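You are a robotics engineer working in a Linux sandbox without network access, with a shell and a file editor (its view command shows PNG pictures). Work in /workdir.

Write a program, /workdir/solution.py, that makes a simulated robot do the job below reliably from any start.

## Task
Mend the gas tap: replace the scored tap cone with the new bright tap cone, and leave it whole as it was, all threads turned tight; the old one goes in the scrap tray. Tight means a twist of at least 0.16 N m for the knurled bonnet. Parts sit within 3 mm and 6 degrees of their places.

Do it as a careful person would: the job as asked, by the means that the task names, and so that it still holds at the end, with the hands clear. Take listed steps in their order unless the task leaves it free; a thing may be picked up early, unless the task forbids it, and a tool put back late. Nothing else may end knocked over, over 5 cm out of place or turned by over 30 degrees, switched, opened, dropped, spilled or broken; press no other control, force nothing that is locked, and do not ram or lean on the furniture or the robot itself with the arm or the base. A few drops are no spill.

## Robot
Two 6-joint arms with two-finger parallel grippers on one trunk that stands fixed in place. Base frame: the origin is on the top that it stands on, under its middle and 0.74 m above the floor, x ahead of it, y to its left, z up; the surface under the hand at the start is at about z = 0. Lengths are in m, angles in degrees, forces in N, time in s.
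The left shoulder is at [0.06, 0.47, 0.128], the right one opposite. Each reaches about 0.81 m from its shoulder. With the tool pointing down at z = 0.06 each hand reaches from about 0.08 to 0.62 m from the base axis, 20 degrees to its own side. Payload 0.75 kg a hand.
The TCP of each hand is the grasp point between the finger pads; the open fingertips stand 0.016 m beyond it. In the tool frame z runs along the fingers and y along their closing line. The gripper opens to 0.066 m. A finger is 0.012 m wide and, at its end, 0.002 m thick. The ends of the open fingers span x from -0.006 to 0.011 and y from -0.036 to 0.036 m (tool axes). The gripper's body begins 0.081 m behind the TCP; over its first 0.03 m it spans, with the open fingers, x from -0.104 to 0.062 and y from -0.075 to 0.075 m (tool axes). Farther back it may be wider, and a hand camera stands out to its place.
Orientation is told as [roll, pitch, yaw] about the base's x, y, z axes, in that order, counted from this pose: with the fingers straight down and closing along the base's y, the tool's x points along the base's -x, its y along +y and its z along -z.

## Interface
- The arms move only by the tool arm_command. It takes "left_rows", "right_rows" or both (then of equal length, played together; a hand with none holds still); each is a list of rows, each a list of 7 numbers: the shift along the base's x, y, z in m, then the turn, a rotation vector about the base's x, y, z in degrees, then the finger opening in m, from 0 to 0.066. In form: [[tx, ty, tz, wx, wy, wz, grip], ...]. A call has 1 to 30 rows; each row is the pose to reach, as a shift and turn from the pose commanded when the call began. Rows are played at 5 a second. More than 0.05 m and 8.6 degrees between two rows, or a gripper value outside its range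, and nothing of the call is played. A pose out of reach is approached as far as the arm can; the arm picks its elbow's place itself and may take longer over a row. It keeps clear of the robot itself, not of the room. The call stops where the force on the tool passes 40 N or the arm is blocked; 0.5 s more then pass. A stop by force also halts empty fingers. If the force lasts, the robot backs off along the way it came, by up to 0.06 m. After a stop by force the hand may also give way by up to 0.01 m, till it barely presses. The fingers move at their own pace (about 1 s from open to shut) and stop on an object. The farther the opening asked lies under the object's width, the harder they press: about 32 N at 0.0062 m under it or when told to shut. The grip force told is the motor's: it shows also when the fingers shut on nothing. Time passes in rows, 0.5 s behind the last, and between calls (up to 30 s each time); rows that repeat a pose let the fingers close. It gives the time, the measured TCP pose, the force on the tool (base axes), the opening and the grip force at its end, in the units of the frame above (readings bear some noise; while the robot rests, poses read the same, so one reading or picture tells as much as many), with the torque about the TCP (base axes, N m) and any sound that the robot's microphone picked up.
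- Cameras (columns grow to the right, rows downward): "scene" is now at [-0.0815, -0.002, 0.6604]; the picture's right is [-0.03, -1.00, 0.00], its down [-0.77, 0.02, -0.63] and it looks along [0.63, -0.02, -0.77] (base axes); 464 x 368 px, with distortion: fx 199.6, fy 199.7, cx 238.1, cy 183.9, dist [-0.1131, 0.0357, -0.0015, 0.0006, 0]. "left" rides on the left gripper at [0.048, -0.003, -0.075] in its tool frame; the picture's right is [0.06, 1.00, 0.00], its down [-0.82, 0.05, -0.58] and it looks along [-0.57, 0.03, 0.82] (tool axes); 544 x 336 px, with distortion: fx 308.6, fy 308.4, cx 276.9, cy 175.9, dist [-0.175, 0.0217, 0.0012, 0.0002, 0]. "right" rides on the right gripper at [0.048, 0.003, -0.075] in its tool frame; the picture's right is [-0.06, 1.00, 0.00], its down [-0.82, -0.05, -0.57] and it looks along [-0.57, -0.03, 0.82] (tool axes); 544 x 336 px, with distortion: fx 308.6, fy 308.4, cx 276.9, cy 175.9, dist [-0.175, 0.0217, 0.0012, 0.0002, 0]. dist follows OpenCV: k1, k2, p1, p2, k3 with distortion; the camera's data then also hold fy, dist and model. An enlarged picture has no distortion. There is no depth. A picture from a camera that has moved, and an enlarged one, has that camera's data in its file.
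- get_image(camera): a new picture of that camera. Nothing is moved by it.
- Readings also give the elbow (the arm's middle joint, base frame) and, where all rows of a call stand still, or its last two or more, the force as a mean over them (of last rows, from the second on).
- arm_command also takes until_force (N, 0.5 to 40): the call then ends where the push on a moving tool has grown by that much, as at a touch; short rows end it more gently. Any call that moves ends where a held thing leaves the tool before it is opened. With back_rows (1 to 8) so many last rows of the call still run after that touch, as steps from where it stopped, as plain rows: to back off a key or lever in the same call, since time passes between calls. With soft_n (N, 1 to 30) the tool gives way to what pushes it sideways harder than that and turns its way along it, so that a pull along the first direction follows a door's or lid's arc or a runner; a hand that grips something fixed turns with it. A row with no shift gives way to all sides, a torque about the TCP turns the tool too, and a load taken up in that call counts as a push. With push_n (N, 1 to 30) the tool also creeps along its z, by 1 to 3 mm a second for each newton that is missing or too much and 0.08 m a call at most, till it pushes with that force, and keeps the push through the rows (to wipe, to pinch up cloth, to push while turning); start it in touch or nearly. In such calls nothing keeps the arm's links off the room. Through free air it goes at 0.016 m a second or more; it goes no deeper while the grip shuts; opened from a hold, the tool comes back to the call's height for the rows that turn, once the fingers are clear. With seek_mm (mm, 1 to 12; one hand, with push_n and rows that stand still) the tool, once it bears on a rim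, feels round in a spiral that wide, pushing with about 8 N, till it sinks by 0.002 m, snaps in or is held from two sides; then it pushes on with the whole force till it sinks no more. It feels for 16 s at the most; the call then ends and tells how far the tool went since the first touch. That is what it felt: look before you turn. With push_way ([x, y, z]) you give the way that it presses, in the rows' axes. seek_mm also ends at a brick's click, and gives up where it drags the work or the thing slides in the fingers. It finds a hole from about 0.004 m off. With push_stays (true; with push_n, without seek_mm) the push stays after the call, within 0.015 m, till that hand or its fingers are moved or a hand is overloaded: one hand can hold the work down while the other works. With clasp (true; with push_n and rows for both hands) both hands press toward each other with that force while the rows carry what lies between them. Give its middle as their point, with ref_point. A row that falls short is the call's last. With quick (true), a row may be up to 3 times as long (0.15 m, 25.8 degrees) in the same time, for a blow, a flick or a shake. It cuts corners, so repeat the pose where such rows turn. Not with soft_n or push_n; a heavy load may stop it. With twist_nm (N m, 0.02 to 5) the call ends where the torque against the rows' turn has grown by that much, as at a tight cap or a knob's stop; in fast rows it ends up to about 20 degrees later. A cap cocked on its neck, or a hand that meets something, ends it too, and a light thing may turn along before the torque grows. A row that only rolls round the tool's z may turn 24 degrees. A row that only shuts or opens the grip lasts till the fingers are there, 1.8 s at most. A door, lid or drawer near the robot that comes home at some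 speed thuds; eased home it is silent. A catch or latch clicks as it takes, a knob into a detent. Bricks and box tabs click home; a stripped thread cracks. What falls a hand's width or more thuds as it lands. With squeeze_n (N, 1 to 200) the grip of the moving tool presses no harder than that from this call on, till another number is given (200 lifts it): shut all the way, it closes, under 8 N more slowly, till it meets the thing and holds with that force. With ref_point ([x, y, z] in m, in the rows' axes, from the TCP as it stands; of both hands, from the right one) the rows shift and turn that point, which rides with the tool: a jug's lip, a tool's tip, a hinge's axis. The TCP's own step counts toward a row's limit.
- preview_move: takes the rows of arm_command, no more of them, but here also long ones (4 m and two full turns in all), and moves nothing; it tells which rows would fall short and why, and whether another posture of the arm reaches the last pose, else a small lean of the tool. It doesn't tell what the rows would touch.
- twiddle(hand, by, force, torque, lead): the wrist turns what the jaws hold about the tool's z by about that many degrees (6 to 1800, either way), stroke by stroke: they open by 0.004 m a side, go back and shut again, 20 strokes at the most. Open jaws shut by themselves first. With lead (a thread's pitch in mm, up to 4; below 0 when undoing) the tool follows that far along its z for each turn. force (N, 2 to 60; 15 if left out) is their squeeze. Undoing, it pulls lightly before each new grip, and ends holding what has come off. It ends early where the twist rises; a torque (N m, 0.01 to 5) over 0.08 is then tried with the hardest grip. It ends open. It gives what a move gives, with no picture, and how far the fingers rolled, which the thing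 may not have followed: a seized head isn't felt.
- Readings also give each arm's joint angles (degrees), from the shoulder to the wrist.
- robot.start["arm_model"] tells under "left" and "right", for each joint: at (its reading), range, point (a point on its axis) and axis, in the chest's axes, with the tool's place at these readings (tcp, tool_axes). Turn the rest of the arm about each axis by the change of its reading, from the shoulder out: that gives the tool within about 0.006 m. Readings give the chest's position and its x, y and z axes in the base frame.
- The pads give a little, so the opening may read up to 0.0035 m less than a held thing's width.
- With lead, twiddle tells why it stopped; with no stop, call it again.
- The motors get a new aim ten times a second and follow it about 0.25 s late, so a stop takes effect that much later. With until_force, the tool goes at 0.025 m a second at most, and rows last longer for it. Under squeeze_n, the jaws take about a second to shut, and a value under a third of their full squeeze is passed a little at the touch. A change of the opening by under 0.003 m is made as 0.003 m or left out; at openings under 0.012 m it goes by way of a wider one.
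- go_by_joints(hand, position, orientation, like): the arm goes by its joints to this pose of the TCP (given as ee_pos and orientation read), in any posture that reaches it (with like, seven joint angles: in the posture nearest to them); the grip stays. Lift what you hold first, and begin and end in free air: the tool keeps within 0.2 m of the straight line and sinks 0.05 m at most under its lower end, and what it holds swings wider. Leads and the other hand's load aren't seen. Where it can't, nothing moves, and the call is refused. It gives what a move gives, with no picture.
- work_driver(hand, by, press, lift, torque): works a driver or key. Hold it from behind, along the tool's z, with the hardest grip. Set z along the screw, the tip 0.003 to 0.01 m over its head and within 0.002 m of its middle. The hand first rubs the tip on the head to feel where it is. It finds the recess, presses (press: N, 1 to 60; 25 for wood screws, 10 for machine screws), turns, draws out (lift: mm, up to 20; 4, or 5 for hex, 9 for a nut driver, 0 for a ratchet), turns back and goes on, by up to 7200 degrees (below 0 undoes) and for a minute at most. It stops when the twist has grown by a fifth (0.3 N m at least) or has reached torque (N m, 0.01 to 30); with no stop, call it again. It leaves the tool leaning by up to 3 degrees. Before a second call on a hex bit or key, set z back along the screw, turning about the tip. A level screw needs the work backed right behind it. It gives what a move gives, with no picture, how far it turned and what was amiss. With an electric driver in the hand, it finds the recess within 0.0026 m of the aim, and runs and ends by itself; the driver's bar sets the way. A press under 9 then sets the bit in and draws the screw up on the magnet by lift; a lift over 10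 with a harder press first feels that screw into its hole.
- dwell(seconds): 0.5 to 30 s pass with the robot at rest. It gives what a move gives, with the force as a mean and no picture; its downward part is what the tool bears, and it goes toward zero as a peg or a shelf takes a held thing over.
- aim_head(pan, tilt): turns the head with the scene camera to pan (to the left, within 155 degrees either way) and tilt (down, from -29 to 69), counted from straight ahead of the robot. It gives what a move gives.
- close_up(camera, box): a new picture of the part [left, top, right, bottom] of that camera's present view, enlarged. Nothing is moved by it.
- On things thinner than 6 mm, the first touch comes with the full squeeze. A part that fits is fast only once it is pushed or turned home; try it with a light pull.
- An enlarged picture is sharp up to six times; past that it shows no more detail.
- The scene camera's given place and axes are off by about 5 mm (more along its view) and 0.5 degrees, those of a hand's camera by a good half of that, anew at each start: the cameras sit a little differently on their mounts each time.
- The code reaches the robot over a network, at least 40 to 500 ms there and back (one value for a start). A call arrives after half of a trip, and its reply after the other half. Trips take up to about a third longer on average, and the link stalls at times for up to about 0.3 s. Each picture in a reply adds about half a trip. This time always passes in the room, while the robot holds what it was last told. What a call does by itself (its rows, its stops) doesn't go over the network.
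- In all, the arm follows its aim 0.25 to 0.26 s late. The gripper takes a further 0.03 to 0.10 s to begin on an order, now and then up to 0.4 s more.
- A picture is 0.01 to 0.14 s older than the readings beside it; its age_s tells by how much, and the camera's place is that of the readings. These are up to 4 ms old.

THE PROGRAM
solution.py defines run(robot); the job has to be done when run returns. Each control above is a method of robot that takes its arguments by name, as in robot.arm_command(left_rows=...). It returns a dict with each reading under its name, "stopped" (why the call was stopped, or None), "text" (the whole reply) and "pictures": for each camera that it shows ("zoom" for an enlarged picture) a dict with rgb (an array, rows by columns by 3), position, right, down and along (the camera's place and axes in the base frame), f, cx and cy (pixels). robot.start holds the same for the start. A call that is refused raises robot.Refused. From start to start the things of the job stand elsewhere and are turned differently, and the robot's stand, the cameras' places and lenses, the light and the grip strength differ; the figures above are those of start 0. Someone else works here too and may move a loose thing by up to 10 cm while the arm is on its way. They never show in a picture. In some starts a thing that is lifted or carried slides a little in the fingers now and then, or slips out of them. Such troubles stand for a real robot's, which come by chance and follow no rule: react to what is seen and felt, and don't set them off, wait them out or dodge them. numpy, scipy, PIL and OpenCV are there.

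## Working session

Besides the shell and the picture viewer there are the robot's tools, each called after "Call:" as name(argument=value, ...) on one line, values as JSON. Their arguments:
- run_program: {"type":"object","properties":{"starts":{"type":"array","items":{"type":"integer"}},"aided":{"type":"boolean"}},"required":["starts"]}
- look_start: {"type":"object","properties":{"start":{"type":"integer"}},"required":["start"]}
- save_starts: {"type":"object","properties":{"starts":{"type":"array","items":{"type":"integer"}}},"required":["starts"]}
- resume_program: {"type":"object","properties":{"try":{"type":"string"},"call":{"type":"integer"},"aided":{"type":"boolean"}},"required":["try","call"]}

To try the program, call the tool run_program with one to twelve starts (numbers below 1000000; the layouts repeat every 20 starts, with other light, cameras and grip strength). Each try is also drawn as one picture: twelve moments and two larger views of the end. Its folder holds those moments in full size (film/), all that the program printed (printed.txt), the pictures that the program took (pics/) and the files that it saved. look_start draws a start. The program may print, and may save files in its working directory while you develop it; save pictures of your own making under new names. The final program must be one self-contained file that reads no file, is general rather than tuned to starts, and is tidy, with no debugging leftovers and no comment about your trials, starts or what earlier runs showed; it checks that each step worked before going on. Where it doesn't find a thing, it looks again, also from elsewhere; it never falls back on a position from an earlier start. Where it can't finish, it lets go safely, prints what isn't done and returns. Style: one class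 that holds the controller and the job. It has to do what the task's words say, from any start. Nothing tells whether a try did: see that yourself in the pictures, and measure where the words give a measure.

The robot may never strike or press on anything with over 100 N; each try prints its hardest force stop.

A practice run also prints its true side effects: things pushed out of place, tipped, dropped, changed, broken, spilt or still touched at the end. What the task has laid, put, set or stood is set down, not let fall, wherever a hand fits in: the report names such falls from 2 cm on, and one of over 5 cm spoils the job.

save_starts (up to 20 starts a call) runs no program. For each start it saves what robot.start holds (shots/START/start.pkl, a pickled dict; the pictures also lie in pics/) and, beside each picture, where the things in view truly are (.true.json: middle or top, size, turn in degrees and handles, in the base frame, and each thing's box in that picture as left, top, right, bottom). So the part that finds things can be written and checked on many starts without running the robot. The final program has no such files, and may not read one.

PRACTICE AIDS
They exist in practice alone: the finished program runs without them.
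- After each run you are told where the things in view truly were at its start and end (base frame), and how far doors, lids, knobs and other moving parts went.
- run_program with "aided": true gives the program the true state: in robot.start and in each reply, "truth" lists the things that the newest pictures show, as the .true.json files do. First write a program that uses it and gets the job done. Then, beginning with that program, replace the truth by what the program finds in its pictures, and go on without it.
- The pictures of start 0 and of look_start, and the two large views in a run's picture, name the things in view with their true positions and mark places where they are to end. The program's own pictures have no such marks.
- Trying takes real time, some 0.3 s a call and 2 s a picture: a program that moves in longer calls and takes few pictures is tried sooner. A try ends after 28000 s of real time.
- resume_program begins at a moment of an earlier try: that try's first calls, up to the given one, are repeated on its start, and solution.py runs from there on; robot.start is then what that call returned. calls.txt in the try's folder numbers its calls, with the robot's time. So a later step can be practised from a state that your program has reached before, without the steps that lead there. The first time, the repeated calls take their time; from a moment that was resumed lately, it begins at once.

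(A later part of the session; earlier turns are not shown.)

```bash
cd /workdir && cat src/20_arm.py src/30_sight.py
```

```text
class TapRepair:
    """The controller of both arms and the job."""

    def __init__(self, robot):
        self.robot = robot
        self.reading = robot.start
        self.heard = ""
        self.arms = [self.make_arm(side) for side in ("left", "right")]
        self.parts = {name: make_part(name, **shape) for name, shape in PARTS.items()}
        self.head = make_view(robot.start["pictures"]["scene"])
        self.main = self.tap = self.tray = self.leaflet = self.free = None

    # ---------------------------------------------------------------- kinematics

    def make_arm(self, side):
        model = self.robot.start["arm_model"][side]
        chest = np.array(self.reading["chest position"])
        chest_axes = np.array(self.reading["chest axes"]).T

        def rows(key):
            return np.array([model[key][k] for k in JOINTS], float)

        arm = SimpleNamespace(
            side=side, zero=np.radians(rows("at")), limits=np.radians(rows("range")),
            points=chest + rows("point") @ chest_axes.T, axes=unit(rows("axis") @ chest_axes.T),
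            tcp=chest + chest_axes @ model["tcp"],
            tool=Rotation.from_matrix(chest_axes @ np.array(model["tool_axes"]).T).as_matrix(),
            errors=np.zeros(len(ARM_SPREAD)), certainty=np.diag(ARM_SPREAD ** -2.0), calibrated=False,
            aim=None, way=np.zeros(6), lag=JOINT_LAG.copy(), lag_spread=JOINT_LAG_SPREAD[:, :, None] ** 2 * np.eye(2),
            lens=make_view(self.robot.start["pictures"][side]), grip=OPEN, held=None, parked=False)
        pose = self.read_pose(arm)
        arm.shoulder, arm.sense = arm.points[1], -np.sign(arm.axes[5] @ arm.tool[:, 2])
        arm.mount = within(pose, arm.lens.pose)
        arm.limits[2, 0] = arm.zero[2] - self.elbow_bend(arm, arm.tcp, arm.tool) + 2 * DEGREE
        arm.yaw, arm.lean = math.atan2(-pose[1][1, 0], -pose[1][0, 0]), 0.0
        return arm

    def forward(self, arm, joints):
        """Place, axes and Jacobian of the tool at these joint angles."""
        rotation, shift, axes, points = np.eye(3), np.zeros(3), [], []
        for axis, point, angle in zip(arm.axes, arm.points, joints - arm.zero):
            axes.append(rotation @ axis)
            points.append(rotation @ point + shift)
            step = turn(axis * angle)
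            shift = shift + rotation @ (point - step @ point)
            rotation = rotation @ step
        place = rotation @ arm.tcp + shift
        return place, rotation @ arm.tool, np.vstack([np.cross(axes, place - points).T, np.transpose(axes)])

    def inverse(self, arm, place, axes, joints):
        """Joint angles for a tool pose, near the given ones, and by how much they miss it."""
        for _ in range(40):
            now, now_axes, jacobian = self.forward(arm, joints)
            miss = np.r_[place - now, turn_vector(axes @ now_axes.T)]
            if np.abs(miss).max() < 1e-6:
                break
            step = np.linalg.solve(jacobian.T @ jacobian + 1e-6 * np.eye(6), jacobian.T @ miss)
            joints = np.clip(joints + step * min(1.0, 0.3 / np.abs(step).max()), *arm.limits.T)
        return joints, np.linalg.norm(miss)

    def elbow_bend(self, arm, place, axes):
        """How far the elbow is from straight at this pose of the tool; 0 where it is out of reach."""
        upper, fore, hand = np.linalg.norm(np.diff([*arm.points[[1, 2, 4]], arm.tcp], axis=0), axis=1)
        span = np.linalg.norm(place - np.r_[arm.errors[12:], 0.0] - hand * axes[:, 2] - arm.shoulder)
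        return math.acos(np.clip((span ** 2 - upper ** 2 - fore ** 2) / (2 * upper * fore), -1, 1))

    def within_reach(self, arm, place, axes):
        """This place, drawn toward the shoulder as far as the elbow needs."""
        for _ in range(200):
            if self.elbow_bend(arm, place, axes) > STRAIGHTEST_ELBOW:
                break
            place = place + MM * unit((arm.shoulder - place) * FLAT)
        return place

    def bearing(self, arm, place):
        """The yaw at which the wrist is not rolled."""
        return math.atan2(place[1] - arm.shoulder[1], place[0] - arm.shoulder[0])

    def read_pose(self, arm):
        axes = Rotation.from_euler("xyz", self.reading[arm.side + "_orientation"], degrees=True).as_matrix()
        return np.array(self.reading[arm.side + "_ee_pos"]), axes @ TOOL_DOWN

    def joints(self, arm):
        """The joint readings, sharpened by the reading of the pose."""
        told = np.radians(np.array(self.reading[arm.side + "_joint angles"])[JOINTS])
        return self.inverse(arm, *self.read_pose(arm), told)[0]

    def true_pose(self, arm, joints=None, errors=None):
        errors = arm.errors if errors is None else errors
        place, axes, _ = self.forward(arm, (self.joints(arm) if joints is None else joints) + errors[:6])
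        return place + np.r_[errors[12:], 0.0], axes

    def tcp(self, arm):
        return self.true_pose(arm)[0]

    def joints_for(self, arm, place, axes, near):
        joints, miss = self.inverse(arm, place - np.r_[arm.errors[12:], 0.0], axes, near + arm.errors[:6])
        return joints - arm.errors[:6], miss

    # ---------------------------------------------------------------- moving

    def call(self, control, **arguments):
        reply = getattr(self.robot, control)(**arguments)
        self.heard += str(reply.get("heard") or "")
        if "left_ee_pos" in reply:
            self.reading = reply
        return reply

    def force(self, arm):
        return np.array(self.reading[arm.side + "_wrist_force"])

    def gap(self, arm):
        return self.reading[arm.side + "_finger_gap"]

    def take_aim(self, arm):
        """Command the pose that is read, so that the commanded pose is known."""
        arm.aim, arm.way = self.joints(arm), np.zeros(6)
        self.call("go_by_joints", hand=arm.side, position=self.reading[arm.side + "_ee_pos"],
                  orientation=self.reading[arm.side + "_orientation"], like=self.reading[arm.side + "_joint angles"])

    def play_aims(self, arm, aims, **options):
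        """Play these joint aims as rows, splitting steps that are too long for one."""
        steps = []
        for before, aim in zip([arm.aim] + aims, aims):
            shift, swing = within(self.forward(arm, before), self.forward(arm, aim))
            longest = 21 if np.array_equal(before[:5], aim[:5]) else 8
            count = 1 + int(max(np.linalg.norm(shift) / 0.045, np.linalg.norm(turn_vector(swing)) / DEGREE / longest))
            steps += [before + (aim - before) * (k + 1) / count for k in range(count)]
        for first in range(0, len(steps), 30):
            place, axes, _ = self.forward(arm, arm.aim)
            rows = []
            for arm.aim in steps[first:first + 30]:
                row, row_axes, _ = self.forward(arm, arm.aim)
                rows.append(np.r_[row - place, turn_vector(row_axes @ axes.T) / DEGREE, arm.grip].tolist())
            stopped = self.call("arm_command", **{arm.side + "_rows": rows}, **options)["stopped"]
            if stopped or "push_n" in options:
                self.take_aim(arm)
            if stopped:
                return stopped
        return None

    def follow(self, arm, poses):
        """Go through true tool poses, aiming ahead of each joint by what friction holds it back."""
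        joints, aim, moved, aims = self.joints(arm), arm.aim, np.zeros(6, bool), []
        for place, axes in poses:
            goal, miss = self.joints_for(arm, self.within_reach(arm, place, axes), axes, joints)
            if miss > 5 * MM:
                raise RuntimeError(f"a place is out of the {arm.side} arm's reach")
            way = np.sign(goal - joints)
            moves = np.abs(goal - joints) > np.where(way == -arm.way, JOINT_GRAIN_BACK, JOINT_GRAIN)
            arm.way, moved = np.where(moves, way, arm.way), moved | moves
            joints = np.where(moves, goal, joints)
            aim = np.where(moves, goal + arm.lag[:, 0] + way * arm.lag[:, 1], aim)
            aims.append(aim)
        stopped = self.play_aims(arm, aims)
        if not stopped:
            self.learn_lag(arm, moved)
        return stopped

    def learn_lag(self, arm, moved):
        """Filter each moved joint's sag and play from how far it stayed behind its aim."""
        lags = arm.aim - self.joints(arm)
        for joint in np.flatnonzero(moved):
            slope = np.array([1.0, arm.way[joint]])
            spread = arm.lag_spread[joint] + np.diag(np.radians([0.13, 0.01 * (joint == 1)]) ** 2)
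            gain = spread @ slope / (slope @ spread @ slope + np.radians(0.15) ** 2)
            arm.lag[joint] += gain * np.clip(lags[joint] - slope @ arm.lag[joint], -0.012, 0.012)
            arm.lag_spread[joint] = spread - np.outer(gain, slope @ spread)
        arm.lag = np.clip(arm.lag, JOINT_LAG - 3 * JOINT_LAG_SPREAD, JOINT_LAG + 3 * JOINT_LAG_SPREAD)

    def move(self, arm, *stations):
        """Go in straight lines through these (place, yaw, lean) stations."""
        now, poses = np.r_[self.tcp(arm), arm.yaw, arm.lean], []
        for station in stations:
            goal = np.r_[station]
            count = 1 + int(max(np.linalg.norm((goal - now)[:3]) / 0.02, np.linalg.norm((goal - now)[3:]) / 0.1))
            poses += [(step[:3], tool_axes(*step[3:])) for step in np.linspace(now, goal, count + 1)[1:]]
            now = goal
        arm.yaw, arm.lean, arm.parked = *now[3:], False
        return self.follow(arm, poses)

    def slide(self, arm, place, step=5 * MM, most=14):
        """Go straight up or down to a place in short steps, steering out what friction leaves."""
        way = np.sign(place[2] - self.tcp(arm)[2])
        for _ in range(60):
            height = self.tcp(arm)[2]
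            left = way * (place[2] - height)
            if left < 1.2 * MM:
                return None
            stride = min(step, max(left / 2, min(left, 2.5 * MM)))
            stopped = self.move(arm, (np.r_[place[:2], height + way * stride], arm.yaw, arm.lean))
            if stopped or way * self.force(arm)[2] < -most:
                return stopped or "blocked"
        return "blocked"

    def relax(self, arm):
        """Aim into the middle of the friction's play, so that the tool stays where it is."""
        arm.way = np.zeros(6)
        return self.play_aims(arm, [self.joints(arm) + arm.lag[:, 0]])

    def press(self, arm, force, rows=5):
        return self.play_aims(arm, [arm.aim] * rows, push_n=force, push_way=[0, 0, -1])

    def wrist(self, arm):
        """The aim of the last joint; seen from above, counterclockwise is positive."""
        return arm.sense * arm.aim[5]

    def roll(self, arm, angle, step=20 * DEGREE, **options):
        """Turn the last joint alone to this angle, by less than half a turn in a call."""
        for left in range(1 + int(abs(angle - self.wrist(arm)) / (165 * DEGREE)), 0, -1):
            before, change = self.joints(arm)[5], np.eye(6)[5] * arm.sense * (angle - self.wrist(arm)) / left
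            count = 1 + int(abs(change[5]) / step)
            stopped = self.play_aims(arm, [arm.aim + change * (k + 1) / count for k in range(count)], **options)
            arm.yaw += arm.sense * (self.joints(arm)[5] - before)
            if stopped:
                return stopped
        return None

    def set_grip(self, arm, opening, **options):
        arm.grip = min(opening, OPEN)
        return self.play_aims(arm, [arm.aim] * 2, **options)

    def travel_height(self, hanging=0.0):
        """The height of the TCP at which the fingers, and what hangs this far below it, clear all."""
        return max(self.stack_top(), 0.055) + 0.014 + max(hanging, 0.022)

    def travel(self, arm, place, yaw, lean):
        """Go up, over and down to a pose, with the other arm out of the way."""
        for other in self.arms:
            if other is not arm:
                self.park(other)
        return self.move_over(arm, place, yaw, lean)

    def move_over(self, arm, place, yaw, lean):
        now = self.tcp(arm)
        height = self.travel_height(now[2] - self.held_pose(arm)[0][2] if arm.held else 0.0)
        return self.move(arm, (np.r_[now[:2], max(now[2], height)], arm.yaw, arm.lean),
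                         (np.r_[place[:2], max(place[2], height)], yaw, lean), (place, yaw, lean))

    def park(self, arm):
        if not arm.parked:
            place = arm.shoulder * (1, 0.76, 0) + (0.16, 0, 0.26)
            self.move_over(arm, place, self.bearing(arm, place), 0.0)
            arm.parked = True

    # ---------------------------------------------------------------- hand cameras

    def camera_in_tool(self, arm, errors):
        origin, axes = arm.mount
        return origin + errors[6:9], turn(errors[9:12]) @ axes

    def camera_pose(self, arm, joints, errors):
        return composed(self.true_pose(arm, joints, errors), self.camera_in_tool(arm, errors))

    def look(self, arm, around=None, radius=0.04):
        """A picture from the arm's camera with its true pose: the whole, or enlarged around a point."""
        joints = self.joints(arm)
        if around is None:
            view = make_view(self.call("get_image", camera=arm.side)["pictures"][arm.side])
        else:
            pose = self.camera_pose(arm, joints, arm.errors)
            box = box_around(arm.lens, around + radius * circle(8) @ pose[1].T, pose)
            view = make_view(self.call("close_up", camera=arm.side, box=box)["pictures"]["zoom"])
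        view.joints = self.inverse(arm, *composed(view.pose, within(arm.mount, (np.zeros(3), np.eye(3)))), joints)[0]
        view.in_tool = self.camera_in_tool(arm, arm.errors)
        view.pose = self.camera_pose(arm, view.joints, arm.errors)
        cover_fingers(view, self.gap(arm))
        return view

    def viewpoint(self, target, yaw, lean, distance, aside):
        """A place of the TCP from which the hand's camera sees the target."""
        place = target + tool_axes(yaw, lean) @ (aside, 0, -distance)
        return np.r_[place[:2], max(place[2], self.travel_height())]

    def calibrate_fingers(self, arm, view):
        """Learn from the open fingers where the camera sits on the hand."""
        view.clear[:] = 1
        edges, shifts = finger_edges(), grid(9 * MM, 7 * MM, 12 * MM, step=MM)
        errors = arm.errors.copy()
        errors[6:9] -= shifts[np.argmax(edge_scores(view, edges, view.in_tool, shifts, 3))]
        for reaches in ((4, 3), (2, 2)):
            fit = align(view, lambda eye: edges, lambda state: self.camera_in_tool(arm, state),
                        errors, arm.certainty, reaches)
            errors = fit.state
        if fit.support > 0.8:
            arm.errors, arm.certainty = fit.state, fit.information
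        return fit.support > 0.8

    def calibrate_joints(self, arm, view, search):
        """Learn the arm's errors from a view of the tap's plate."""
        count, place = len(arm.errors), self.true_pose(arm, view.joints)[0]
        start = np.r_[arm.errors, np.zeros(6)]
        information = np.diag(np.r_[np.zeros(count), VIEW_SPREAD ** -2.0])
        information[:count, :count] = arm.certainty

        def pose_at(state):
            origin, axes = self.camera_pose(arm, view.joints, state[:count])
            swing = turn(state[-3:])
            return within(self.tap, (place + swing @ (origin - place) + state[-6:-3], swing @ axes))

        if search:
            yaws = turn_vector(self.tap[1])[2] + np.radians(np.arange(-9, 10, 3))
            _, seen, yaw = match(view, plate_marks(), self.tap[0] + grid(0.05, 0.05, 0, step=0.0025), yaws)
            corners = frame_of(PLATE, 8)
            expected = project(view, corners, pose_at(start))
            misses = (project(view, seen + corners @ turn(UP * yaw).T) - expected).ravel()
            slopes = np.column_stack([(project(view, corners, pose_at(start + step)) - expected).ravel()
                                      for step in 1e-5 * np.eye(len(start))]) / 1e-5
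            start = start + np.linalg.solve(information + slopes.T @ slopes / 25, slopes.T @ misses / 25)
        fit = align(view, lambda eye: plate_edges(eye, self.stack_top()), pose_at, start, information,
                    (8, 8, 6, 4, 3, 2, 2) if search else (6, 4, 3, 2, 2))
        if fit.support < 0.7 or fit.count < 40:
            return False
        arm.errors = fit.state[:count]
        arm.certainty = np.linalg.inv(np.linalg.inv(fit.information)[:count, :count])
        return True

    def calibrate(self, arm, lean):
        """Learn where the hand truly is, from views of its fingers and of the tap's plate."""
        bearing, inward = self.bearing(arm, self.tap[0]), math.copysign(DEGREE, arm.shoulder[1])
        fingers_seen, views = False, 0
        arm.grip = OPEN
        for twist, distance, aside in ((0, 0.18, 0.09), (45, 0.17, 0.08), (-30, 0.17, 0.08), (15, 0.1, 0.08),
                                       (0, 0.15, 0.05), (25, 0.2, 0.1), (-15, 0.19, 0.11), (35, 0.14, 0.1)):
            yaw = bearing + twist * inward
            place = self.viewpoint(self.tap[0] + 0.03 * UP, yaw, lean, distance, aside)
            if self.elbow_bend(arm, place, tool_axes(yaw, lean)) < STRAIGHTEST_ELBOW:
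                continue
            if not fingers_seen:
                over_mat = arm.shoulder * (1, 0.6, 0) + (0.14 + 0.02 * views, 0, 0.22)
                self.travel(arm, over_mat, yaw, 0.0)
                fingers_seen = self.calibrate_fingers(arm, self.look(arm))
            self.travel(arm, place, yaw, lean)
            views += self.calibrate_joints(arm, self.look(arm), search=views == 0)
            if fingers_seen and views >= 5:
                break
        if not fingers_seen or views < 3:
            raise RuntimeError(f"the {arm.side} hand could not be set against the tap")
        arm.calibrated = True

    # ---------------------------------------------------------------- scene camera

    def scene_view(self, centre, reach):
        """An enlarged picture of the table around a point, with both arms out of the way."""
        for arm in self.arms:
            self.park(arm)
        box = box_around(self.head, centre + frame_of((reach, reach), 8), self.head.pose)
        return make_view(self.call("close_up", camera="scene", box=box)["pictures"]["zoom"])

    def aim_head(self, pan):
        self.call("aim_head", pan=pan, tilt=56)
        self.head = make_view(self.call("get_image", camera="scene")["pictures"]["scene"])

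    def survey(self):
        """Find the tap, the leaflet and the tray, and see where the mat is free."""
        for pan in (0, 25, -25):
            self.aim_head(pan)
            view = self.scene_view(TABLE, 0.4)
            if self.find_tap(view):
                break
        else:
            raise RuntimeError("the tap was not found")
        score, place, yaw = match(view, leaflet_marks(), self.tap[0] + (0.22, 0, 0) + grid(0.16, 0.24, 0, step=0.008),
                                  np.radians(np.arange(-36, 37, 3)))
        self.leaflet = (place, turn(UP * yaw)) if score > 0.3 else None
        self.find_tray(view)
        spots = TABLE + grid(0.25, 0.4, 0, step=0.01)
        disc = grid(0.05, 0.05, 0, step=0.005)
        self.free = spots[share_of(view, "mat", spots[:, None] + disc[apart(disc, 0) < 0.051]) > 0.99]
        self.main = min(self.arms, key=lambda arm: apart(arm.shoulder, self.tap[0]) - 0.05 * arm.shoulder[1])

    def find_tap(self, view):
        knob = self.parts["knob"]
        marks = plate_marks() + [("red", 0.01 * circle(6) + (knob.seat + knob.height) * UP)]
        _, place, yaw = match(view, marks, TABLE + grid(0.2, 0.3, 0, step=0.008), np.radians(np.arange(-90, 90, 15)))
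        view = self.scene_view(place + 0.04 * UP, 0.13)
        score, place, yaw = match(view, marks, place + grid(0.016, 0.016, 0, step=0.002), yaw + np.radians(np.arange(-15, 16, 3)))

        def frame(state):
            return np.r_[state[:2], 0.0], turn(UP * state[2])

        fit = align(view, lambda eye: plate_edges(eye, self.stack_top()), lambda state: within(frame(state), view.pose),
                    np.r_[place[:2], yaw], np.diag([1e4, 1e4, 1e2]), (6, 4, 3, 2, 2))
        if score < 0.25 or fit.support < 0.35:
            return False
        self.tap = frame(fit.state)
        for part in self.parts.values():
            if part.at == "tap":
                part.place = self.tap[0] + part.seat * UP
        return True

    def find_tray(self, view):
        _, place, yaw = match(view, tray_marks(), TABLE + grid(0.3, 0.48, 0, step=0.012), np.radians(np.arange(0, 180, 15)))
        score, place, yaw = match(view, tray_marks(), place + grid(0.012, 0.012, 0, step=0.003),
                                  yaw + np.radians(np.arange(-12, 13, 3)))
        self.tray = (place, turn(UP * yaw)) if score > 0.4 else None
        return self.tray is not None

    # ---------------------------------------------------------------- finding parts

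    def is_other_part(self, part, place):
        return any(other is not part and other.at != "hand" and other.place is not None
                   and apart(other.place, place) < 0.015 for other in self.parts.values())

    def search(self, part):
        """Look for a part with the scene camera: around where it was, then all over the table."""
        near = [] if part.place is None else [part.place]
        for centres in (near, [TABLE + (x, y, 0) for x in (-0.12, 0.12) for y in (-0.26, 0, 0.26)]):
            found = [entry for centre in centres for entry in spot_part(self.scene_view(centre, 0.16), part, centre, 0.13)
                     if entry[0] > 0.25 and not self.is_other_part(part, entry[1])]
            if found:
                part.place = max(found, key=lambda entry: entry[0])[1] * FLAT
                return True
        part.place = None
        return False

    def sight(self, arm, part):
        """Look for a part on the table with the hand's camera."""
        for score, place in spot_part(self.look(arm), part, part.place, 0.12):
            if score > 0.3 and not self.is_other_part(part, place):
                part.place = place
                return True
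        return False

    def measure(self, arm, part):
        """Check in a close view that a part is at its place, and sharpen that."""
        view = self.look(arm, part.place + part.axes[:, 2] * part.height / 2)
        fit = fit_part(view, part, part.place, part.axes, (2 * MM, 2 * MM, MM))
        if fit.support > 0.4:
            part.place = fit.state
        return fit.support > 0.4

    def held_pose(self, arm):
        return composed(self.true_pose(arm), arm.held.in_tool)

    def holds(self, arm, part):
        return arm.grip == 0 and abs(self.gap(arm) + 1.2 * MM - part.width) < 2.5 * MM

    def check_hold(self, arm):
        """See how the held part lies in the fingers."""
        part = arm.held
        if not self.holds(arm, part):
            return False
        place, axes = self.held_pose(arm)
        view = self.look(arm, place + axes[:, 2] * part.height / 2)
        return True
```

```bash
cd /workdir && cat src/40_job.py dev/rec.py dev/L.py dev/data.py dev/x4.py dev/tab.py; sed -n '/^def spot_part/,$p' old/v2/10_geom.py
```

```text
    # ---------------------------------------------------------------- planning

    def stack_top(self):
        return max([NECK_TOP] + [part.seat + part.height for part in self.parts.values() if part.at == "tap"])

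    def obstacles(self, part, place):
        """Boxes (centre, axes, half sides) that the hand has to clear with this part at this place."""
        level, top = np.eye(3), self.stack_top()
        boxes = [(np.zeros(3), level, (0.05, 0.05, 0.8)), (*self.tap, (*PLATE[:2], 0.042))]
        if apart(place, self.tap[0]) > 0.01:
            boxes.append((*self.tap, (0.02, 0.02, top)))
        if self.leaflet:
            boxes.append((*composed(self.leaflet, ((0.02, 0, 0), turn([0, LEAFLET_SLOPE, 0]))), (0.02, 0.23, 0.31)))
        if self.tray:
            for outward in circle(4):
                half = np.where(np.abs(outward) > 0.5, 0.007, TRAY)
                boxes.append((*composed(self.tray, (outward * (TRAY - 0.007), level)), half))
        for other in self.parts.values():
            if other is not part and other.at == "table" and other.place is not None:
                middle = other.place + other.axes[:, 2] * other.height / 2
                boxes.append((middle, other.axes, (other.radius, other.radius, other.height / 2)))
        return boxes

    def grip_pose(self, part, place, yaw, lean):
        """The pose of the tool that pinches the part, standing at this place."""
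        axes = tool_axes(yaw, lean)
        pinch = PINCH * (0, 0, 1) if part.name == "bonnet" else PINCH
        return place + part.pinch * UP - axes @ pinch, axes

    def best_yaw(self, arm, part, place, lean):
        """The (cost, yaw) that is best for taking or leaving the part at this place."""
        boxes, hand, best = self.obstacles(part, place), hand_points(self.opening(part)), (math.inf, 0.0)
        for twist in np.radians(np.arange(-120, 121, 15)):
            yaw = self.bearing(arm, place) + twist
            grip, axes = self.grip_pose(part, place, yaw, lean)
            over = np.r_[grip[:2], self.travel_height(grip[2] - place[2])]
            bend = min(self.elbow_bend(arm, point, axes) for point in (grip, over, self.lookout(place, yaw, lean)))
            room = min(box_distance(grip + hand @ axes.T, *box).min() for box in boxes)
            if bend > STRAIGHTEST_ELBOW and room > 0:
                cost = abs(twist) * (0.5 + 2 * lean) + 4 * max(0, 0.55 - bend) + 200 * max(0, 0.02 - room)
                best = min(best, (cost, yaw))
        return best

    def plan(self, part, goals):
        """The cheapest way to bring a part to one of these places: arm, lean, both yaws and the place."""
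        plans = []
        for arm in self.arms:
            for lean in LEANS:
                if lean and part.name == "bonnet" and min(apart([part.place, goals[0]], self.tap[0])) < 0.01:
                    continue
                cost, yaw = self.best_yaw(arm, part, part.place, lean)
                for goal in goals if cost < math.inf else []:
                    more, goal_yaw = self.best_yaw(arm, part, goal, lean)
                    total = cost + more + 5 * lean + (0 if arm is self.main else 1) + 20 * apart(goal, goals[0])
                    plans.append(SimpleNamespace(cost=total, arm=arm, lean=lean, yaw=yaw, goal=goal, goal_yaw=goal_yaw))
        return min((plan for plan in plans if plan.cost < math.inf), key=lambda plan: plan.cost, default=None)

    def free_spots(self, part):
        """Free places on the mat, the handiest first."""
        spots = self.free
        cost = apart(spots, self.tap[0]) + 10 * np.maximum(0, 0.15 - apart(spots, self.tap[0]))
        cost += 5 * np.maximum(0, np.abs(apart(spots, self.main.shoulder) - 0.38) - 0.11)
        cost += 5 * np.maximum(0, 0.19 - apart(spots, 0))
        if self.leaflet:
            cost += 5 * np.maximum(0, 0.15 + (spots - self.leaflet[0]) @ self.leaflet[1][:, 0])
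        for other in self.parts.values():
            if other is not part and other.at == "table" and other.place is not None:
                cost += 10 * np.maximum(0, 0.1 - apart(spots, other.place))
        chosen = []
        for spot in spots[np.argsort(cost)]:
            if len(chosen) < 3 and all(apart(spot, other) > 0.04 for other in chosen):
                chosen.append(spot)
        return chosen

    def tray_spots(self):
        if not self.find_tray(self.scene_view(TABLE, 0.4)):
            raise RuntimeError("the scrap tray was not found")
        shifts = [(0, 0, 0), (0.025, 0, 0), (-0.025, 0, 0)]
        return [self.tray[0] + self.tray[1] @ shift + TRAY_FLOOR * UP for shift in shifts]

    # ---------------------------------------------------------------- handling

    def opening(self, part):
        return min(part.width + 0.028, OPEN)

    def lookout(self, place, yaw, lean):
        return self.viewpoint(place + 0.03 * UP, yaw, lean, 0.1, 0.05)

    def approach(self, arm, part, yaw, lean):
        """Bring the open fingers around a part; on the table, look at it again and again on the way."""
        loose = part.at == "table"
        arm.grip = OPEN
        if loose:
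            expected = part.place
            self.travel(arm, self.lookout(part.place, yaw, lean), yaw, lean)
            if not self.sight(arm, part):
                self.search(part)
                return False
            if apart(part.place, expected) > 0.025:
                return False
        arm.grip = self.opening(part)
        self.travel(arm, self.grip_pose(part, part.place, yaw, lean)[0] + 0.035 * UP, yaw, lean)
        if not self.measure(arm, part) and loose:
            return False
        grip = self.grip_pose(part, part.place, yaw, lean)[0]
        for _ in range(3):
            if self.slide(arm, grip):
                self.withdraw(arm)
                return False
            if abs(self.tcp(arm)[2] - grip[2]) < 2.5 * MM:
                break
        self.relax(arm)
        if not self.measure(arm, part) and loose:
            self.withdraw(arm)
            return False
        return True

    def shut_on(self, arm, part):
        self.set_grip(arm, 0, squeeze_n=12 if part.name == "spring" else 200)
        return self.holds(arm, part)

    def lift(self, arm, part):
        """Lift the gripped part clear of what it stands on or in."""
        place, axes = self.true_pose(arm)
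        origin, part_axes = within((place, axes), (part.place, part.axes))
        part.in_tool, was = (origin * (1, 0, 1), part_axes), part.at
        arm.held, part.at = part, "hand"
        rise = self.stack_top() + 0.008 - part.place[2] if was == "tap" else 0.012
        stopped = self.slide(arm, place + rise * UP, most=32 if part.name == "knob" else 14)
        return not stopped and self.check_hold(arm)

    def withdraw(self, arm):
        place = self.tcp(arm)
        self.slide(arm, place + 0.035 * UP, step=0.01)

    def let_go(self, arm, at):
        part = arm.held
        part.place, part.axes, part.at = self.held_pose(arm)[0], np.eye(3), at
        arm.held = None
        self.relax(arm)
        self.set_grip(arm, self.opening(part))

    def pose_for(self, arm, place, yaw):
        """The station at which the held part stands upright at this place."""
        origin, axes = arm.held.in_tool
        lean = math.atan2(-axes[0, 2], -axes[2, 2])
        return place - tool_axes(yaw, lean) @ origin, yaw, lean

    def carry(self, arm, goal, yaw):
        """Bring the held part over a place."""
        floor = self.stack_top() if apart(goal, self.tap[0]) < 0.01 else goal[2] + 0.05
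        stopped = self.travel(arm, *self.pose_for(arm, np.r_[goal[:2], floor + 0.012], yaw))
        return not stopped and self.check_hold(arm)

    def lower(self, arm, goal, yaw):
        """Lower the held part till it rests, and tell how far above its place it is."""
        self.slide(arm, self.pose_for(arm, goal + 0.003 * UP, yaw)[0])
        self.press(arm, 2)
        return self.held_pose(arm)[0][2] - goal[2]

    def spot_is_free(self, arm, spot, tint):
        view = self.look(arm)
        return share_of(view, tint, spot + grid(0.02, 0.02, 0, step=0.004)) > -1

    # ---------------------------------------------------------------- the bonnet's thread

    def regrip(self, arm, part, angle):
        """Let go of the bonnet, roll the wrist to this angle and take it again."""
        self.relax(arm)
        self.set_grip(arm, part.width + 0.013)
        self.roll(arm, angle)
        self.move(arm, (np.r_[self.tap[0][:2], self.tcp(arm)[2]], arm.yaw, 0.0))
        self.relax(arm)
        if not self.shut_on(arm, part):
            raise RuntimeError("the bonnet could not be gripped")

    def unscrew(self, arm, part):
        for _ in range(4):
            self.regrip(arm, part, -STROKE)
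            self.roll(arm, STROKE)
        part.place = self.tap[0] + (part.seat + THREAD_LENGTH) * UP

    def screw_on(self, arm, part):
        for _ in range(7):
            if self.roll(arm, -STROKE, step=12 * DEGREE, push_n=4, twist_nm=0.2):
                break
            self.regrip(arm, part, STROKE)
        if self.wrist(arm) < -STROKE + 20 * DEGREE:
            self.regrip(arm, part, 0.0)
        for _ in range(12):
            self.roll(arm, self.wrist(arm) - 2 * DEGREE)
            if self.reading[arm.side + "_moment"][2] > TIGHT:
                return True
        return False

    # ---------------------------------------------------------------- the job

    def transfer(self, part, to):
        """One try at bringing a part to the table, the tray or the tap."""
        if part.place is None and not self.search(part):
            raise RuntimeError(f"the {part.name} was not found")
        goals = {"table": lambda: self.free_spots(part), "tray": self.tray_spots,
                 "tap": lambda: [self.tap[0] + part.seat * UP]}[to]()
        plan = self.plan(part, goals)
        if plan is None:
            raise RuntimeError(f"the {part.name} is out of reach")
        arm, threaded = plan.arm, part.name == "bonnet"
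        if not arm.calibrated:
            self.calibrate(arm, plan.lean)
        if not self.approach(arm, part, plan.yaw, plan.lean):
            return False
        if threaded and part.at == "tap":
            self.unscrew(arm, part)
        elif not self.shut_on(arm, part):
            self.set_grip(arm, self.opening(part))
            self.withdraw(arm)
            return False
        if not self.lift(arm, part):
            return self.lost(arm, part)
        if threaded:
            self.roll(arm, 0.0)
        if not self.carry(arm, plan.goal, plan.goal_yaw):
            return self.lost(arm, part)
        if to != "tap":
            self.spot_is_free(arm, plan.goal, "mat")
        if threaded and to == "tap":
            self.roll(arm, STROKE)
            self.lower(arm, plan.goal + THREAD_LENGTH * UP, arm.yaw)
            self.screw_on(arm, part)
        else:
            self.lower(arm, plan.goal, plan.goal_yaw)
        if not self.holds(arm, part):
            return self.lost(arm, part)
        if part.name == "knob" and to == "tap":
            self.heard = ""
            for force in (20, 25, 30):
                self.press(arm, force, rows=8)
                if "snap" in self.heard:
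                    break
        self.let_go(arm, to)
        self.withdraw(arm)
        if threaded:
            self.roll(arm, 0.0)
        self.measure(arm, part)
        return True

    def lost(self, arm, part):
        part.at, part.place, arm.held = "table", self.held_pose(arm)[0] * FLAT, None
        self.set_grip(arm, OPEN)
        self.look(arm)
        if not self.search(part):
            raise RuntimeError(f"the {part.name} was dropped")
        return False

    def bring(self, name, to):
        for _ in range(6):
            if self.transfer(self.parts[name], to):
                return
        raise RuntimeError(f"the {name} could not be brought to the {to}")

    def mend(self):
        for arm in self.arms:
            self.take_aim(arm)
        self.survey()
        self.search(self.parts["new cone"])
        self.calibrate(self.main, 0.0)
        for name in ("knob", "bonnet", "spindle", "spring"):
            self.bring(name, "table")
        self.bring("old cone", "tray")
        for name in ("new cone", "spring", "spindle", "bonnet", "knob"):
            self.bring(name, "tap")
        for arm in self.arms:
            self.park(arm)


# ---- development only
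import pickle, sys, traceback, functools
np.set_printoptions(suppress=True, linewidth=200, precision=2)
NAMES = {'knob': 'tap knob', 'bonnet': 'knurled bonnet', 'spindle': 'tap spindle', 'spring': 'tap spring', 'old cone': 'scored tap cone', 'new cone': 'bright tap cone'}
D = SimpleNamespace(log=[], views=[], depth=0, truth={}, stack=[], job=None, last=None, tap=None, seen={}, states={}, base=0)
def log(*a): D.log.append('  ' * D.depth + ' '.join(str(x) for x in a))
class Rec:
    def __init__(s, robot):
        s.r = robot; s.start = robot.start; s.Refused = robot.Refused; s.log = [('start', {}, s.strip(robot.start))]; s.take(robot.start)
    def strip(s, r):
        r = dict(r); r['pictures'] = {k: {a: b for a, b in p.items() if a != 'rgb'} for k, p in r['pictures'].items()}; return r
    def take(s, r):
        D.last = r
        if r['pictures'] and 'truth' in r:
            D.truth = {t['name']: t for t in r['truth'] if 'centre' in t}; D.seen.update(D.truth)
            if D.tap is None and 'tap knob' in D.truth: D.tap = np.array(D.truth['tap knob']['centre']) * FLAT
    def __getattr__(s, name):
        def f(**k):
            r = getattr(s.r, name)(**k); s.log.append((name, k, s.strip(r))); s.take(r)
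            if r.get('stopped') or r.get('heard'): log('!! call', len(s.log) - 1, 't', r.get('clock'), r.get('stopped') or '', r.get('heard') or '')
            return r
        return f
def mm(p): return '(' + ','.join('%.1f' % (x * 1e3) for x in p) + ')'
def brief(x):
    if isinstance(x, SimpleNamespace):
        if hasattr(x, 'cost'): return 'plan %s c%.1f lean%.0f yaw%.0f>%.0f %s' % (x.arm.side, x.cost, x.lean / DEGREE, x.yaw / DEGREE, x.goal_yaw / DEGREE, mm(x.goal))
        if hasattr(x, 'support'): return 'fit %.2f/%d' % (x.support, x.count)
        return getattr(x, 'name', None) or getattr(x, 'side', 'view')[0]
    if isinstance(x, np.ndarray): return mm(x) if x.shape == (3,) else '[]'
    if isinstance(x, (list, tuple)): return '[' + ' '.join(brief(y) for y in x) + ']'
    if isinstance(x, (float, np.floating)): return '%.3g' % x
    return str(x)
def state(job, args):
    out = ''
    for a in args:
        if isinstance(a, SimpleNamespace) and hasattr(a, 'side'):
            r = job.reading; p, R = job.true_pose(a)
            out += ' | tcp %s tilt %.1f F %s Mz %.2f gap %.1f' % (mm(p), math.degrees(np.linalg.norm(R[:, 2] - tool_axes(a.yaw, a.lean)[:, 2])), [round(x) for x in r[a.side + '_wrist_force']], r[a.side + '_moment'][2], job.gap(a) * 1e3)
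    return out
def verdict(job, part):
    t = D.truth.get(NAMES[part.name])
    if t is None or D.tap is None or job.tap is None or part.place is None: return ''
    arm = [a for a in job.arms if a.held is part]
    p, R = job.held_pose(arm[0]) if arm else (part.place, part.axes)
    h = .013 if part.name == 'spring' else part.height
    return ' | truth-est %s tilt %s yaw %s' % (mm(np.array(t['centre']) - D.tap - (p + R[:, 2] * h / 2 - job.tap[0])), t['tilt'], t['yaw'])
def checkpoint(job):
    for v in [job.head] + [a.lens for a in job.arms]: v.image = v.clear = None; v.tints = {}
    D.states[len(job.robot.log) - 1 + D.base] = pickle.dumps(({k: x for k, x in vars(job).items() if k not in ('robot', 'reading')}, D.tap))
def wrap(name):
    f = getattr(TapRepair, name)
    def g(job, *a, **k):
        at = len(D.log); D.log.append(''); head = '  ' * D.depth + '%s[%d] %s' % (name, len(job.robot.log) + D.base, ' '.join(brief(x) for x in a)); D.log[at] = head + ' ...'
        if name in ('transfer', 'lower', 'approach', 'lift', 'lost', 'carry', 'screw_on', 'press'): checkpoint(job)
        D.depth += 1; D.stack.append((name, [x for x in a if hasattr(x, 'profile')] or [x.held for x in a if getattr(x, 'held', None)]))
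        try: r = f(job, *a, **k)
        finally: D.depth -= 1; ps = D.stack.pop()[1]
        D.log[at] = head + ' -> ' + brief(r) + (state(job, a) if name in STATE else '') + (verdict(job, ps[0]) if ps and name in JUDGE else '')
        if name.startswith('calibrate'): D.log[at] += ' ' + str(np.degrees(a[0].errors[:6])) + str(a[0].errors[[6, 7, 8, 12, 13]] * 1e3)
        if name == 'survey': D.log[at] += ' tap %s %.1f true %s tray %s leaf %s free %d main %s' % (mm(job.tap[0]), turn_vector(job.tap[1])[2] / DEGREE, brief(D.tap), brief(job.tray), brief(job.leaflet), len(job.free), job.main.side)
        if name == 'transfer': D.log[at] += ' t=%.0f' % job.reading['clock']
        return r
    setattr(TapRepair, name, g)
def wrap_view(name):
    f = getattr(TapRepair, name)
    def g(job, *a, **k):
        v = f(job, *a, **k); d = {k: x for k, x in vars(v).items() if k not in ('image', 'tints', 'clear')}
        d.update(call=len(job.robot.log) - 1, cam=list(D.last['pictures'])[0], truth=D.truth, tap=job.tap, true_tap=D.tap, stack=[n for n, _ in D.stack], top=job.stack_top())
        ps = [p[0] for _, p in D.stack if p]
        if ps: d['part'] = pickle.loads(pickle.dumps(ps[-1]))
        if name == 'look': d.update(gap=job.gap(a[0]), tool=job.true_pose(a[0], v.joints), side=a[0].side)
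        D.views.append(d); return v
    setattr(TapRepair, name, g)
def wrap_function(name):
    f = globals()[name]
    def g(*a, **k):
        D.stack.append((name, []))
        try: r = f(*a, **k)
        finally: D.stack.pop()
        if not any(n in ('spot_part', 'fit_part') for n, _ in D.stack): log('.' + name, brief(r))
        return r
    globals()[name] = g
STATE = {'slide', 'press', 'shut_on', 'let_go', 'lower', 'carry', 'roll', 'regrip', 'screw_on', 'unscrew'}
JUDGE = {'sight', 'measure', 'search', 'check_hold'}
for n in STATE | JUDGE | {'transfer', 'approach', 'lift', 'plan', 'survey', 'calibrate', 'calibrate_joints', 'calibrate_fingers', 'lost', 'find_tap', 'find_tray', 'spot_is_free'} | set(globals().get('MORE', ())):
    if hasattr(TapRepair, n): wrap(n)
for n in ('look', 'scene_view'): wrap_view(n)
for n in ('spot_part', 'fit_part', 'align', 'match'): wrap_function(n)
def run(robot):
    rec = Rec(robot)
    try:
        if 'STATE_BLOB' in globals():
            import base64, zlib; D.job = TapRepair.__new__(TapRepair); d, D.tap = pickle.loads(zlib.decompress(base64.b64decode(STATE_BLOB))); vars(D.job).update(d, robot=rec, reading=robot.start); D.base = STATE_CALL
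            if 'left_ee_pos' not in robot.start: D.job.call('dwell', seconds=0.5)
        else: D.job = TapRepair(rec)
        globals().get('experiment', TapRepair.mend)(D.job); print('done', D.job.reading['clock'])
    except Exception: log(traceback.format_exc()); print(traceback.format_exc()[-400:])
    finally:
        if type(robot).__name__ != 'Replay':
            pickle.dump(rec.log, open('calls.pkl', 'wb')); pickle.dump(D.states, open('states.pkl', 'wb')); pickle.dump(D.views, open('views.pkl', 'wb')); open('log.txt', 'w').write('\n'.join(D.log) + '\n')
import pickle,sys,glob,json,numpy as np,math,cv2
from types import SimpleNamespace
G={}; exec(''.join(open(f).read() for f in sorted(glob.glob('/workdir/src/*.py'))),G); globals().update(G)
np.set_printoptions(suppress=True,linewidth=200,precision=2)
def loadviews(f):
    out=[]
    for t,d in pickle.load(open(f,'rb')):
        v=SimpleNamespace(**d); v.image=np.float32(v.image); v.tag=t; out.append(v)
    return out
def crop(v,pts,good=None,size=400,pad=14,flip=True,text='',centre=None):
    c=(pts.max(0)+pts.min(0))/2; h=(pts.max(0)-pts.min(0)).max()/2+pad; s=size/(2*h); sg=-1 if flip else 1
    M=np.array([[sg*s,0,size/2-sg*s*c[0]],[0,sg*s,size/2-sg*s*c[1]]])
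    im=cv2.warpAffine(np.uint8(np.clip(v.image[...,::-1],0,255)),M,(size,size),flags=cv2.INTER_CUBIC)
    for k,p in enumerate(pts@M[:,:2].T+M[:,2]):
        cv2.circle(im,(int(p[0]*16),int(p[1]*16)),20,(255,0,255) if good is None or good[k] else (0,255,255),-1,cv2.LINE_AA,4)
    for i,t in enumerate(text.split('\n')): cv2.putText(im,t,(3,13+14*i),0,0.45,(0,255,255),1)
    return im
def sheet(ims,cols,f='/tmp/m.png'):
    h=max(i.shape[0] for i in ims);w=max(i.shape[1] for i in ims)
    W=np.zeros((h*((len(ims)+cols-1)//cols),w*cols,3),np.uint8)
    for k,i in enumerate(ims): W[h*(k//cols):h*(k//cols)+i.shape[0],w*(k%cols):w*(k%cols)+i.shape[1]]=i
    cv2.imwrite(f,W)
import json
from PIL import Image
NAMES = {'knob': 'tap knob', 'bonnet': 'knurled bonnet', 'spindle': 'tap spindle', 'spring': 'tap spring', 'old cone': 'scored tap cone', 'new cone': 'bright tap cone'}
def views(folder,want=lambda v:True):
    out=[]; files=picfiles(folder)
    for d in pickle.load(open(folder+'/views.pkl','rb')):
        v=SimpleNamespace(**d); v.folder=folder; v.tag='%s#%d'%(folder.split('/')[-1].replace('_start','s'),v.call)
        if not want(v): continue
        v.rgb=np.array(Image.open(files[v.call]).convert('RGB'))
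        v.image=cv2.GaussianBlur(np.float32(v.rgb),(0,0),0.8); v.clear=np.ones(v.image.shape[:2],np.float32); v.tints={}
        if hasattr(v,'gap'): cover_fingers(v,v.gap)
        out.append(v)
    return out
def newpart(name): return make_part(name,**PARTS[name])
def truepose(v,name):
    t=v.truth.get(NAMES[name])
    if t is None: return None
    h=.013 if name=='spring' else newpart(name).height
    return np.array(t['centre'])-h/2*UP-v.true_tap+v.tap[0],t['tilt'],t['yaw']
def pic(v,scale=1,text='',pts=(),flip=None):
    im=cv2.resize(v.rgb[...,::-1],None,fx=scale,fy=scale,interpolation=cv2.INTER_AREA if scale<1 else cv2.INTER_CUBIC)
    for P,c in pts:
        for p in (P+.5)*scale-.5: cv2.circle(im,(int(p[0]*16),int(p[1]*16)),18,c,-1,cv2.LINE_AA,4)
    if hasattr(v,'gap') if flip is None else flip: im=im[::-1,::-1].copy()
    for i,t in enumerate((v.tag+' '+text).split('\n')): cv2.putText(im,t,(3,13+14*i),0,0.45,(0,255,255),1)
    return im
def picfiles(folder):
    calls=[i for i,(n,k,r) in enumerate(pickle.load(open(folder+'/calls.pkl','rb'))) if i and r['pictures']]
    fs=sorted((f for f in glob.glob(folder+'/pics/*.png') if not f.split('/')[-1].startswith('000_')),key=lambda f:int(f.split('/')[-1].split('_')[0]))
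    return dict(zip(calls,fs[-len(calls):]))
# part views with truth; lying parts get their direction by a search at the true place
from L import *
def true_middle(v):
    t=v.truth.get(NAMES[v.part.name])
    return None if t is None else (np.array(t['centre'])-v.true_tap+v.tap[0], t['tilt'])
def load(pats,want):
    out=[]
    for p in pats:
        for f in sorted(glob.glob('/workdir/runs/'+p)):
            out+=views(f,lambda v:hasattr(v,'part') and NAMES[v.part.name] in v.truth and want(v))
    return out
def best_stance(v,part):
    p,t=true_middle(v)
    if t<10 or t>170: return p,stance(0,t*DEGREE)
    best=[]
    for y in np.radians(np.arange(0,360,15)):
        A=stance(y,t*DEGREE); s,q,_=match(v,part_marks(part,A,v.pose[0]-p),p+grid(.004,.004,0,step=.002)); best.append((s,y,q))
    fits=[]
    for s,y,q in sorted(best,key=lambda e:-e[0])[:6]:
        f=fit_part(v,part,(q,stance(y,t*DEGREE)),[3*MM,3*MM,0,0,0,.2]); fits.append((f.support*s,f.place,f.axes))
    return max(fits,key=lambda e:e[0])[1:]
def true_centre(job, name):
    t = D.truth.get(NAMES[name])
    return None if t is None else np.array(t['centre']) - D.tap + job.tap[0]
def experiment(job):
    for arm in job.arms: job.take_aim(arm)
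    job.survey(); job.search(job.parts['new cone']); job.calibrate(job.main, 0.0)
    for name in ('knob', 'bonnet', 'spindle', 'spring', 'old cone'):
        part = job.parts[name]; plan = job.plan(part, job.free_spots(part)); arm = plan.arm
        if not arm.calibrated: job.calibrate(arm, plan.lean)
        job.approach(arm, part, plan.yaw, plan.lean)
        if name == 'bonnet': job.unscrew(arm, part)
        job.set_grip(arm, 0, squeeze_n=200); job.lift(arm, part)
        if name == 'bonnet': job.roll(arm, 0.0)
        here = job.tcp(arm); goal = here + 0.8 * (plan.goal - here) * FLAT
        job.move(arm, (goal, arm.yaw, arm.lean))
        arm.held = None; part.at = 'table'; job.set_grip(arm, OPEN); job.call('dwell', seconds=4)
        D.stack.append(('drop', [part]))
        job.scene_view(TABLE, 0.4); c = true_centre(job, name)
        log('DROP', name, 'from', mm(goal), 'to', c is not None and mm(c), D.truth.get(NAMES[name]))
        if c is not None:
            part.place = c * FLAT; job.scene_view(part.place, 0.16)
            a = min(job.arms, key=lambda a: apart(a.shoulder, c) + (0 if a.calibrated else 0.15))
            if not a.calibrated: job.calibrate(a, 0.2)
            if apart(a.shoulder, c) < 0.58:
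                for tw in (0, 70, -70):
                    yaw = job.bearing(a, c) + tw * DEGREE
                    job.travel(a, job.lookout(part.place, yaw, 0.0), yaw, 0.0); job.look(a); job.look(a, c, 0.05)
        else: part.place = None
        D.stack.pop()
import re,sys,glob
for f in sys.argv[1:]:
    print('==',f)
    row=''
    for l in open(f+'/log.txt'):
        s=l.strip()
        if s.startswith('transfer'):
            if row: print(row)
            row=re.sub(r'transfer\[(\d+)\]',r'\1',s).split(' t=')[0].ljust(30)
        m=re.match(r'(check_hold|measure)\[\d+\].*-> (\w+) \| truth-est \((.*?)\) tilt (\d+) yaw (.*)',s)
        if m: row+=' %s%s(%s)%s'%(m[1][0],'' if m[2]=='True' else '!',m[3],'' if int(m[4])<2 else 't'+m[4])
        m=re.match(r'lower\[\d+\].*-> (\S+)',s)
        if m:
            try: row+=' L%.1f'%(float(m[1])*1e3)
            except: pass
    print(row)
def spot_part(view, part, centre, reach):
    """The places within reach at which the part may stand, as (score, place), the likeliest first."""
    tile, found = grid(0.021, 0.021, 0, step=0.003), []
    for middle in centre * FLAT + grid(reach, reach, 0, step=0.042):
        if (np.abs(project(view, middle) / view.size - 0.5) < 0.7).all():
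            found.append(match(view, part_marks(part, np.eye(3), view.pose[0] - middle), middle + tile)[:2])
    places = []
    for score, place in sorted(found, key=lambda entry: -entry[0])[:6]:
        if score > 0.15 and all(apart(place, other) > 0.015 for _, other in places):
            fit = fit_part(view, part, place, np.eye(3), (3 * MM, 3 * MM, 0.5 * MM))
            places.append((score * fit.support, fit.state))
    return sorted(places, key=lambda entry: -entry[0])
```

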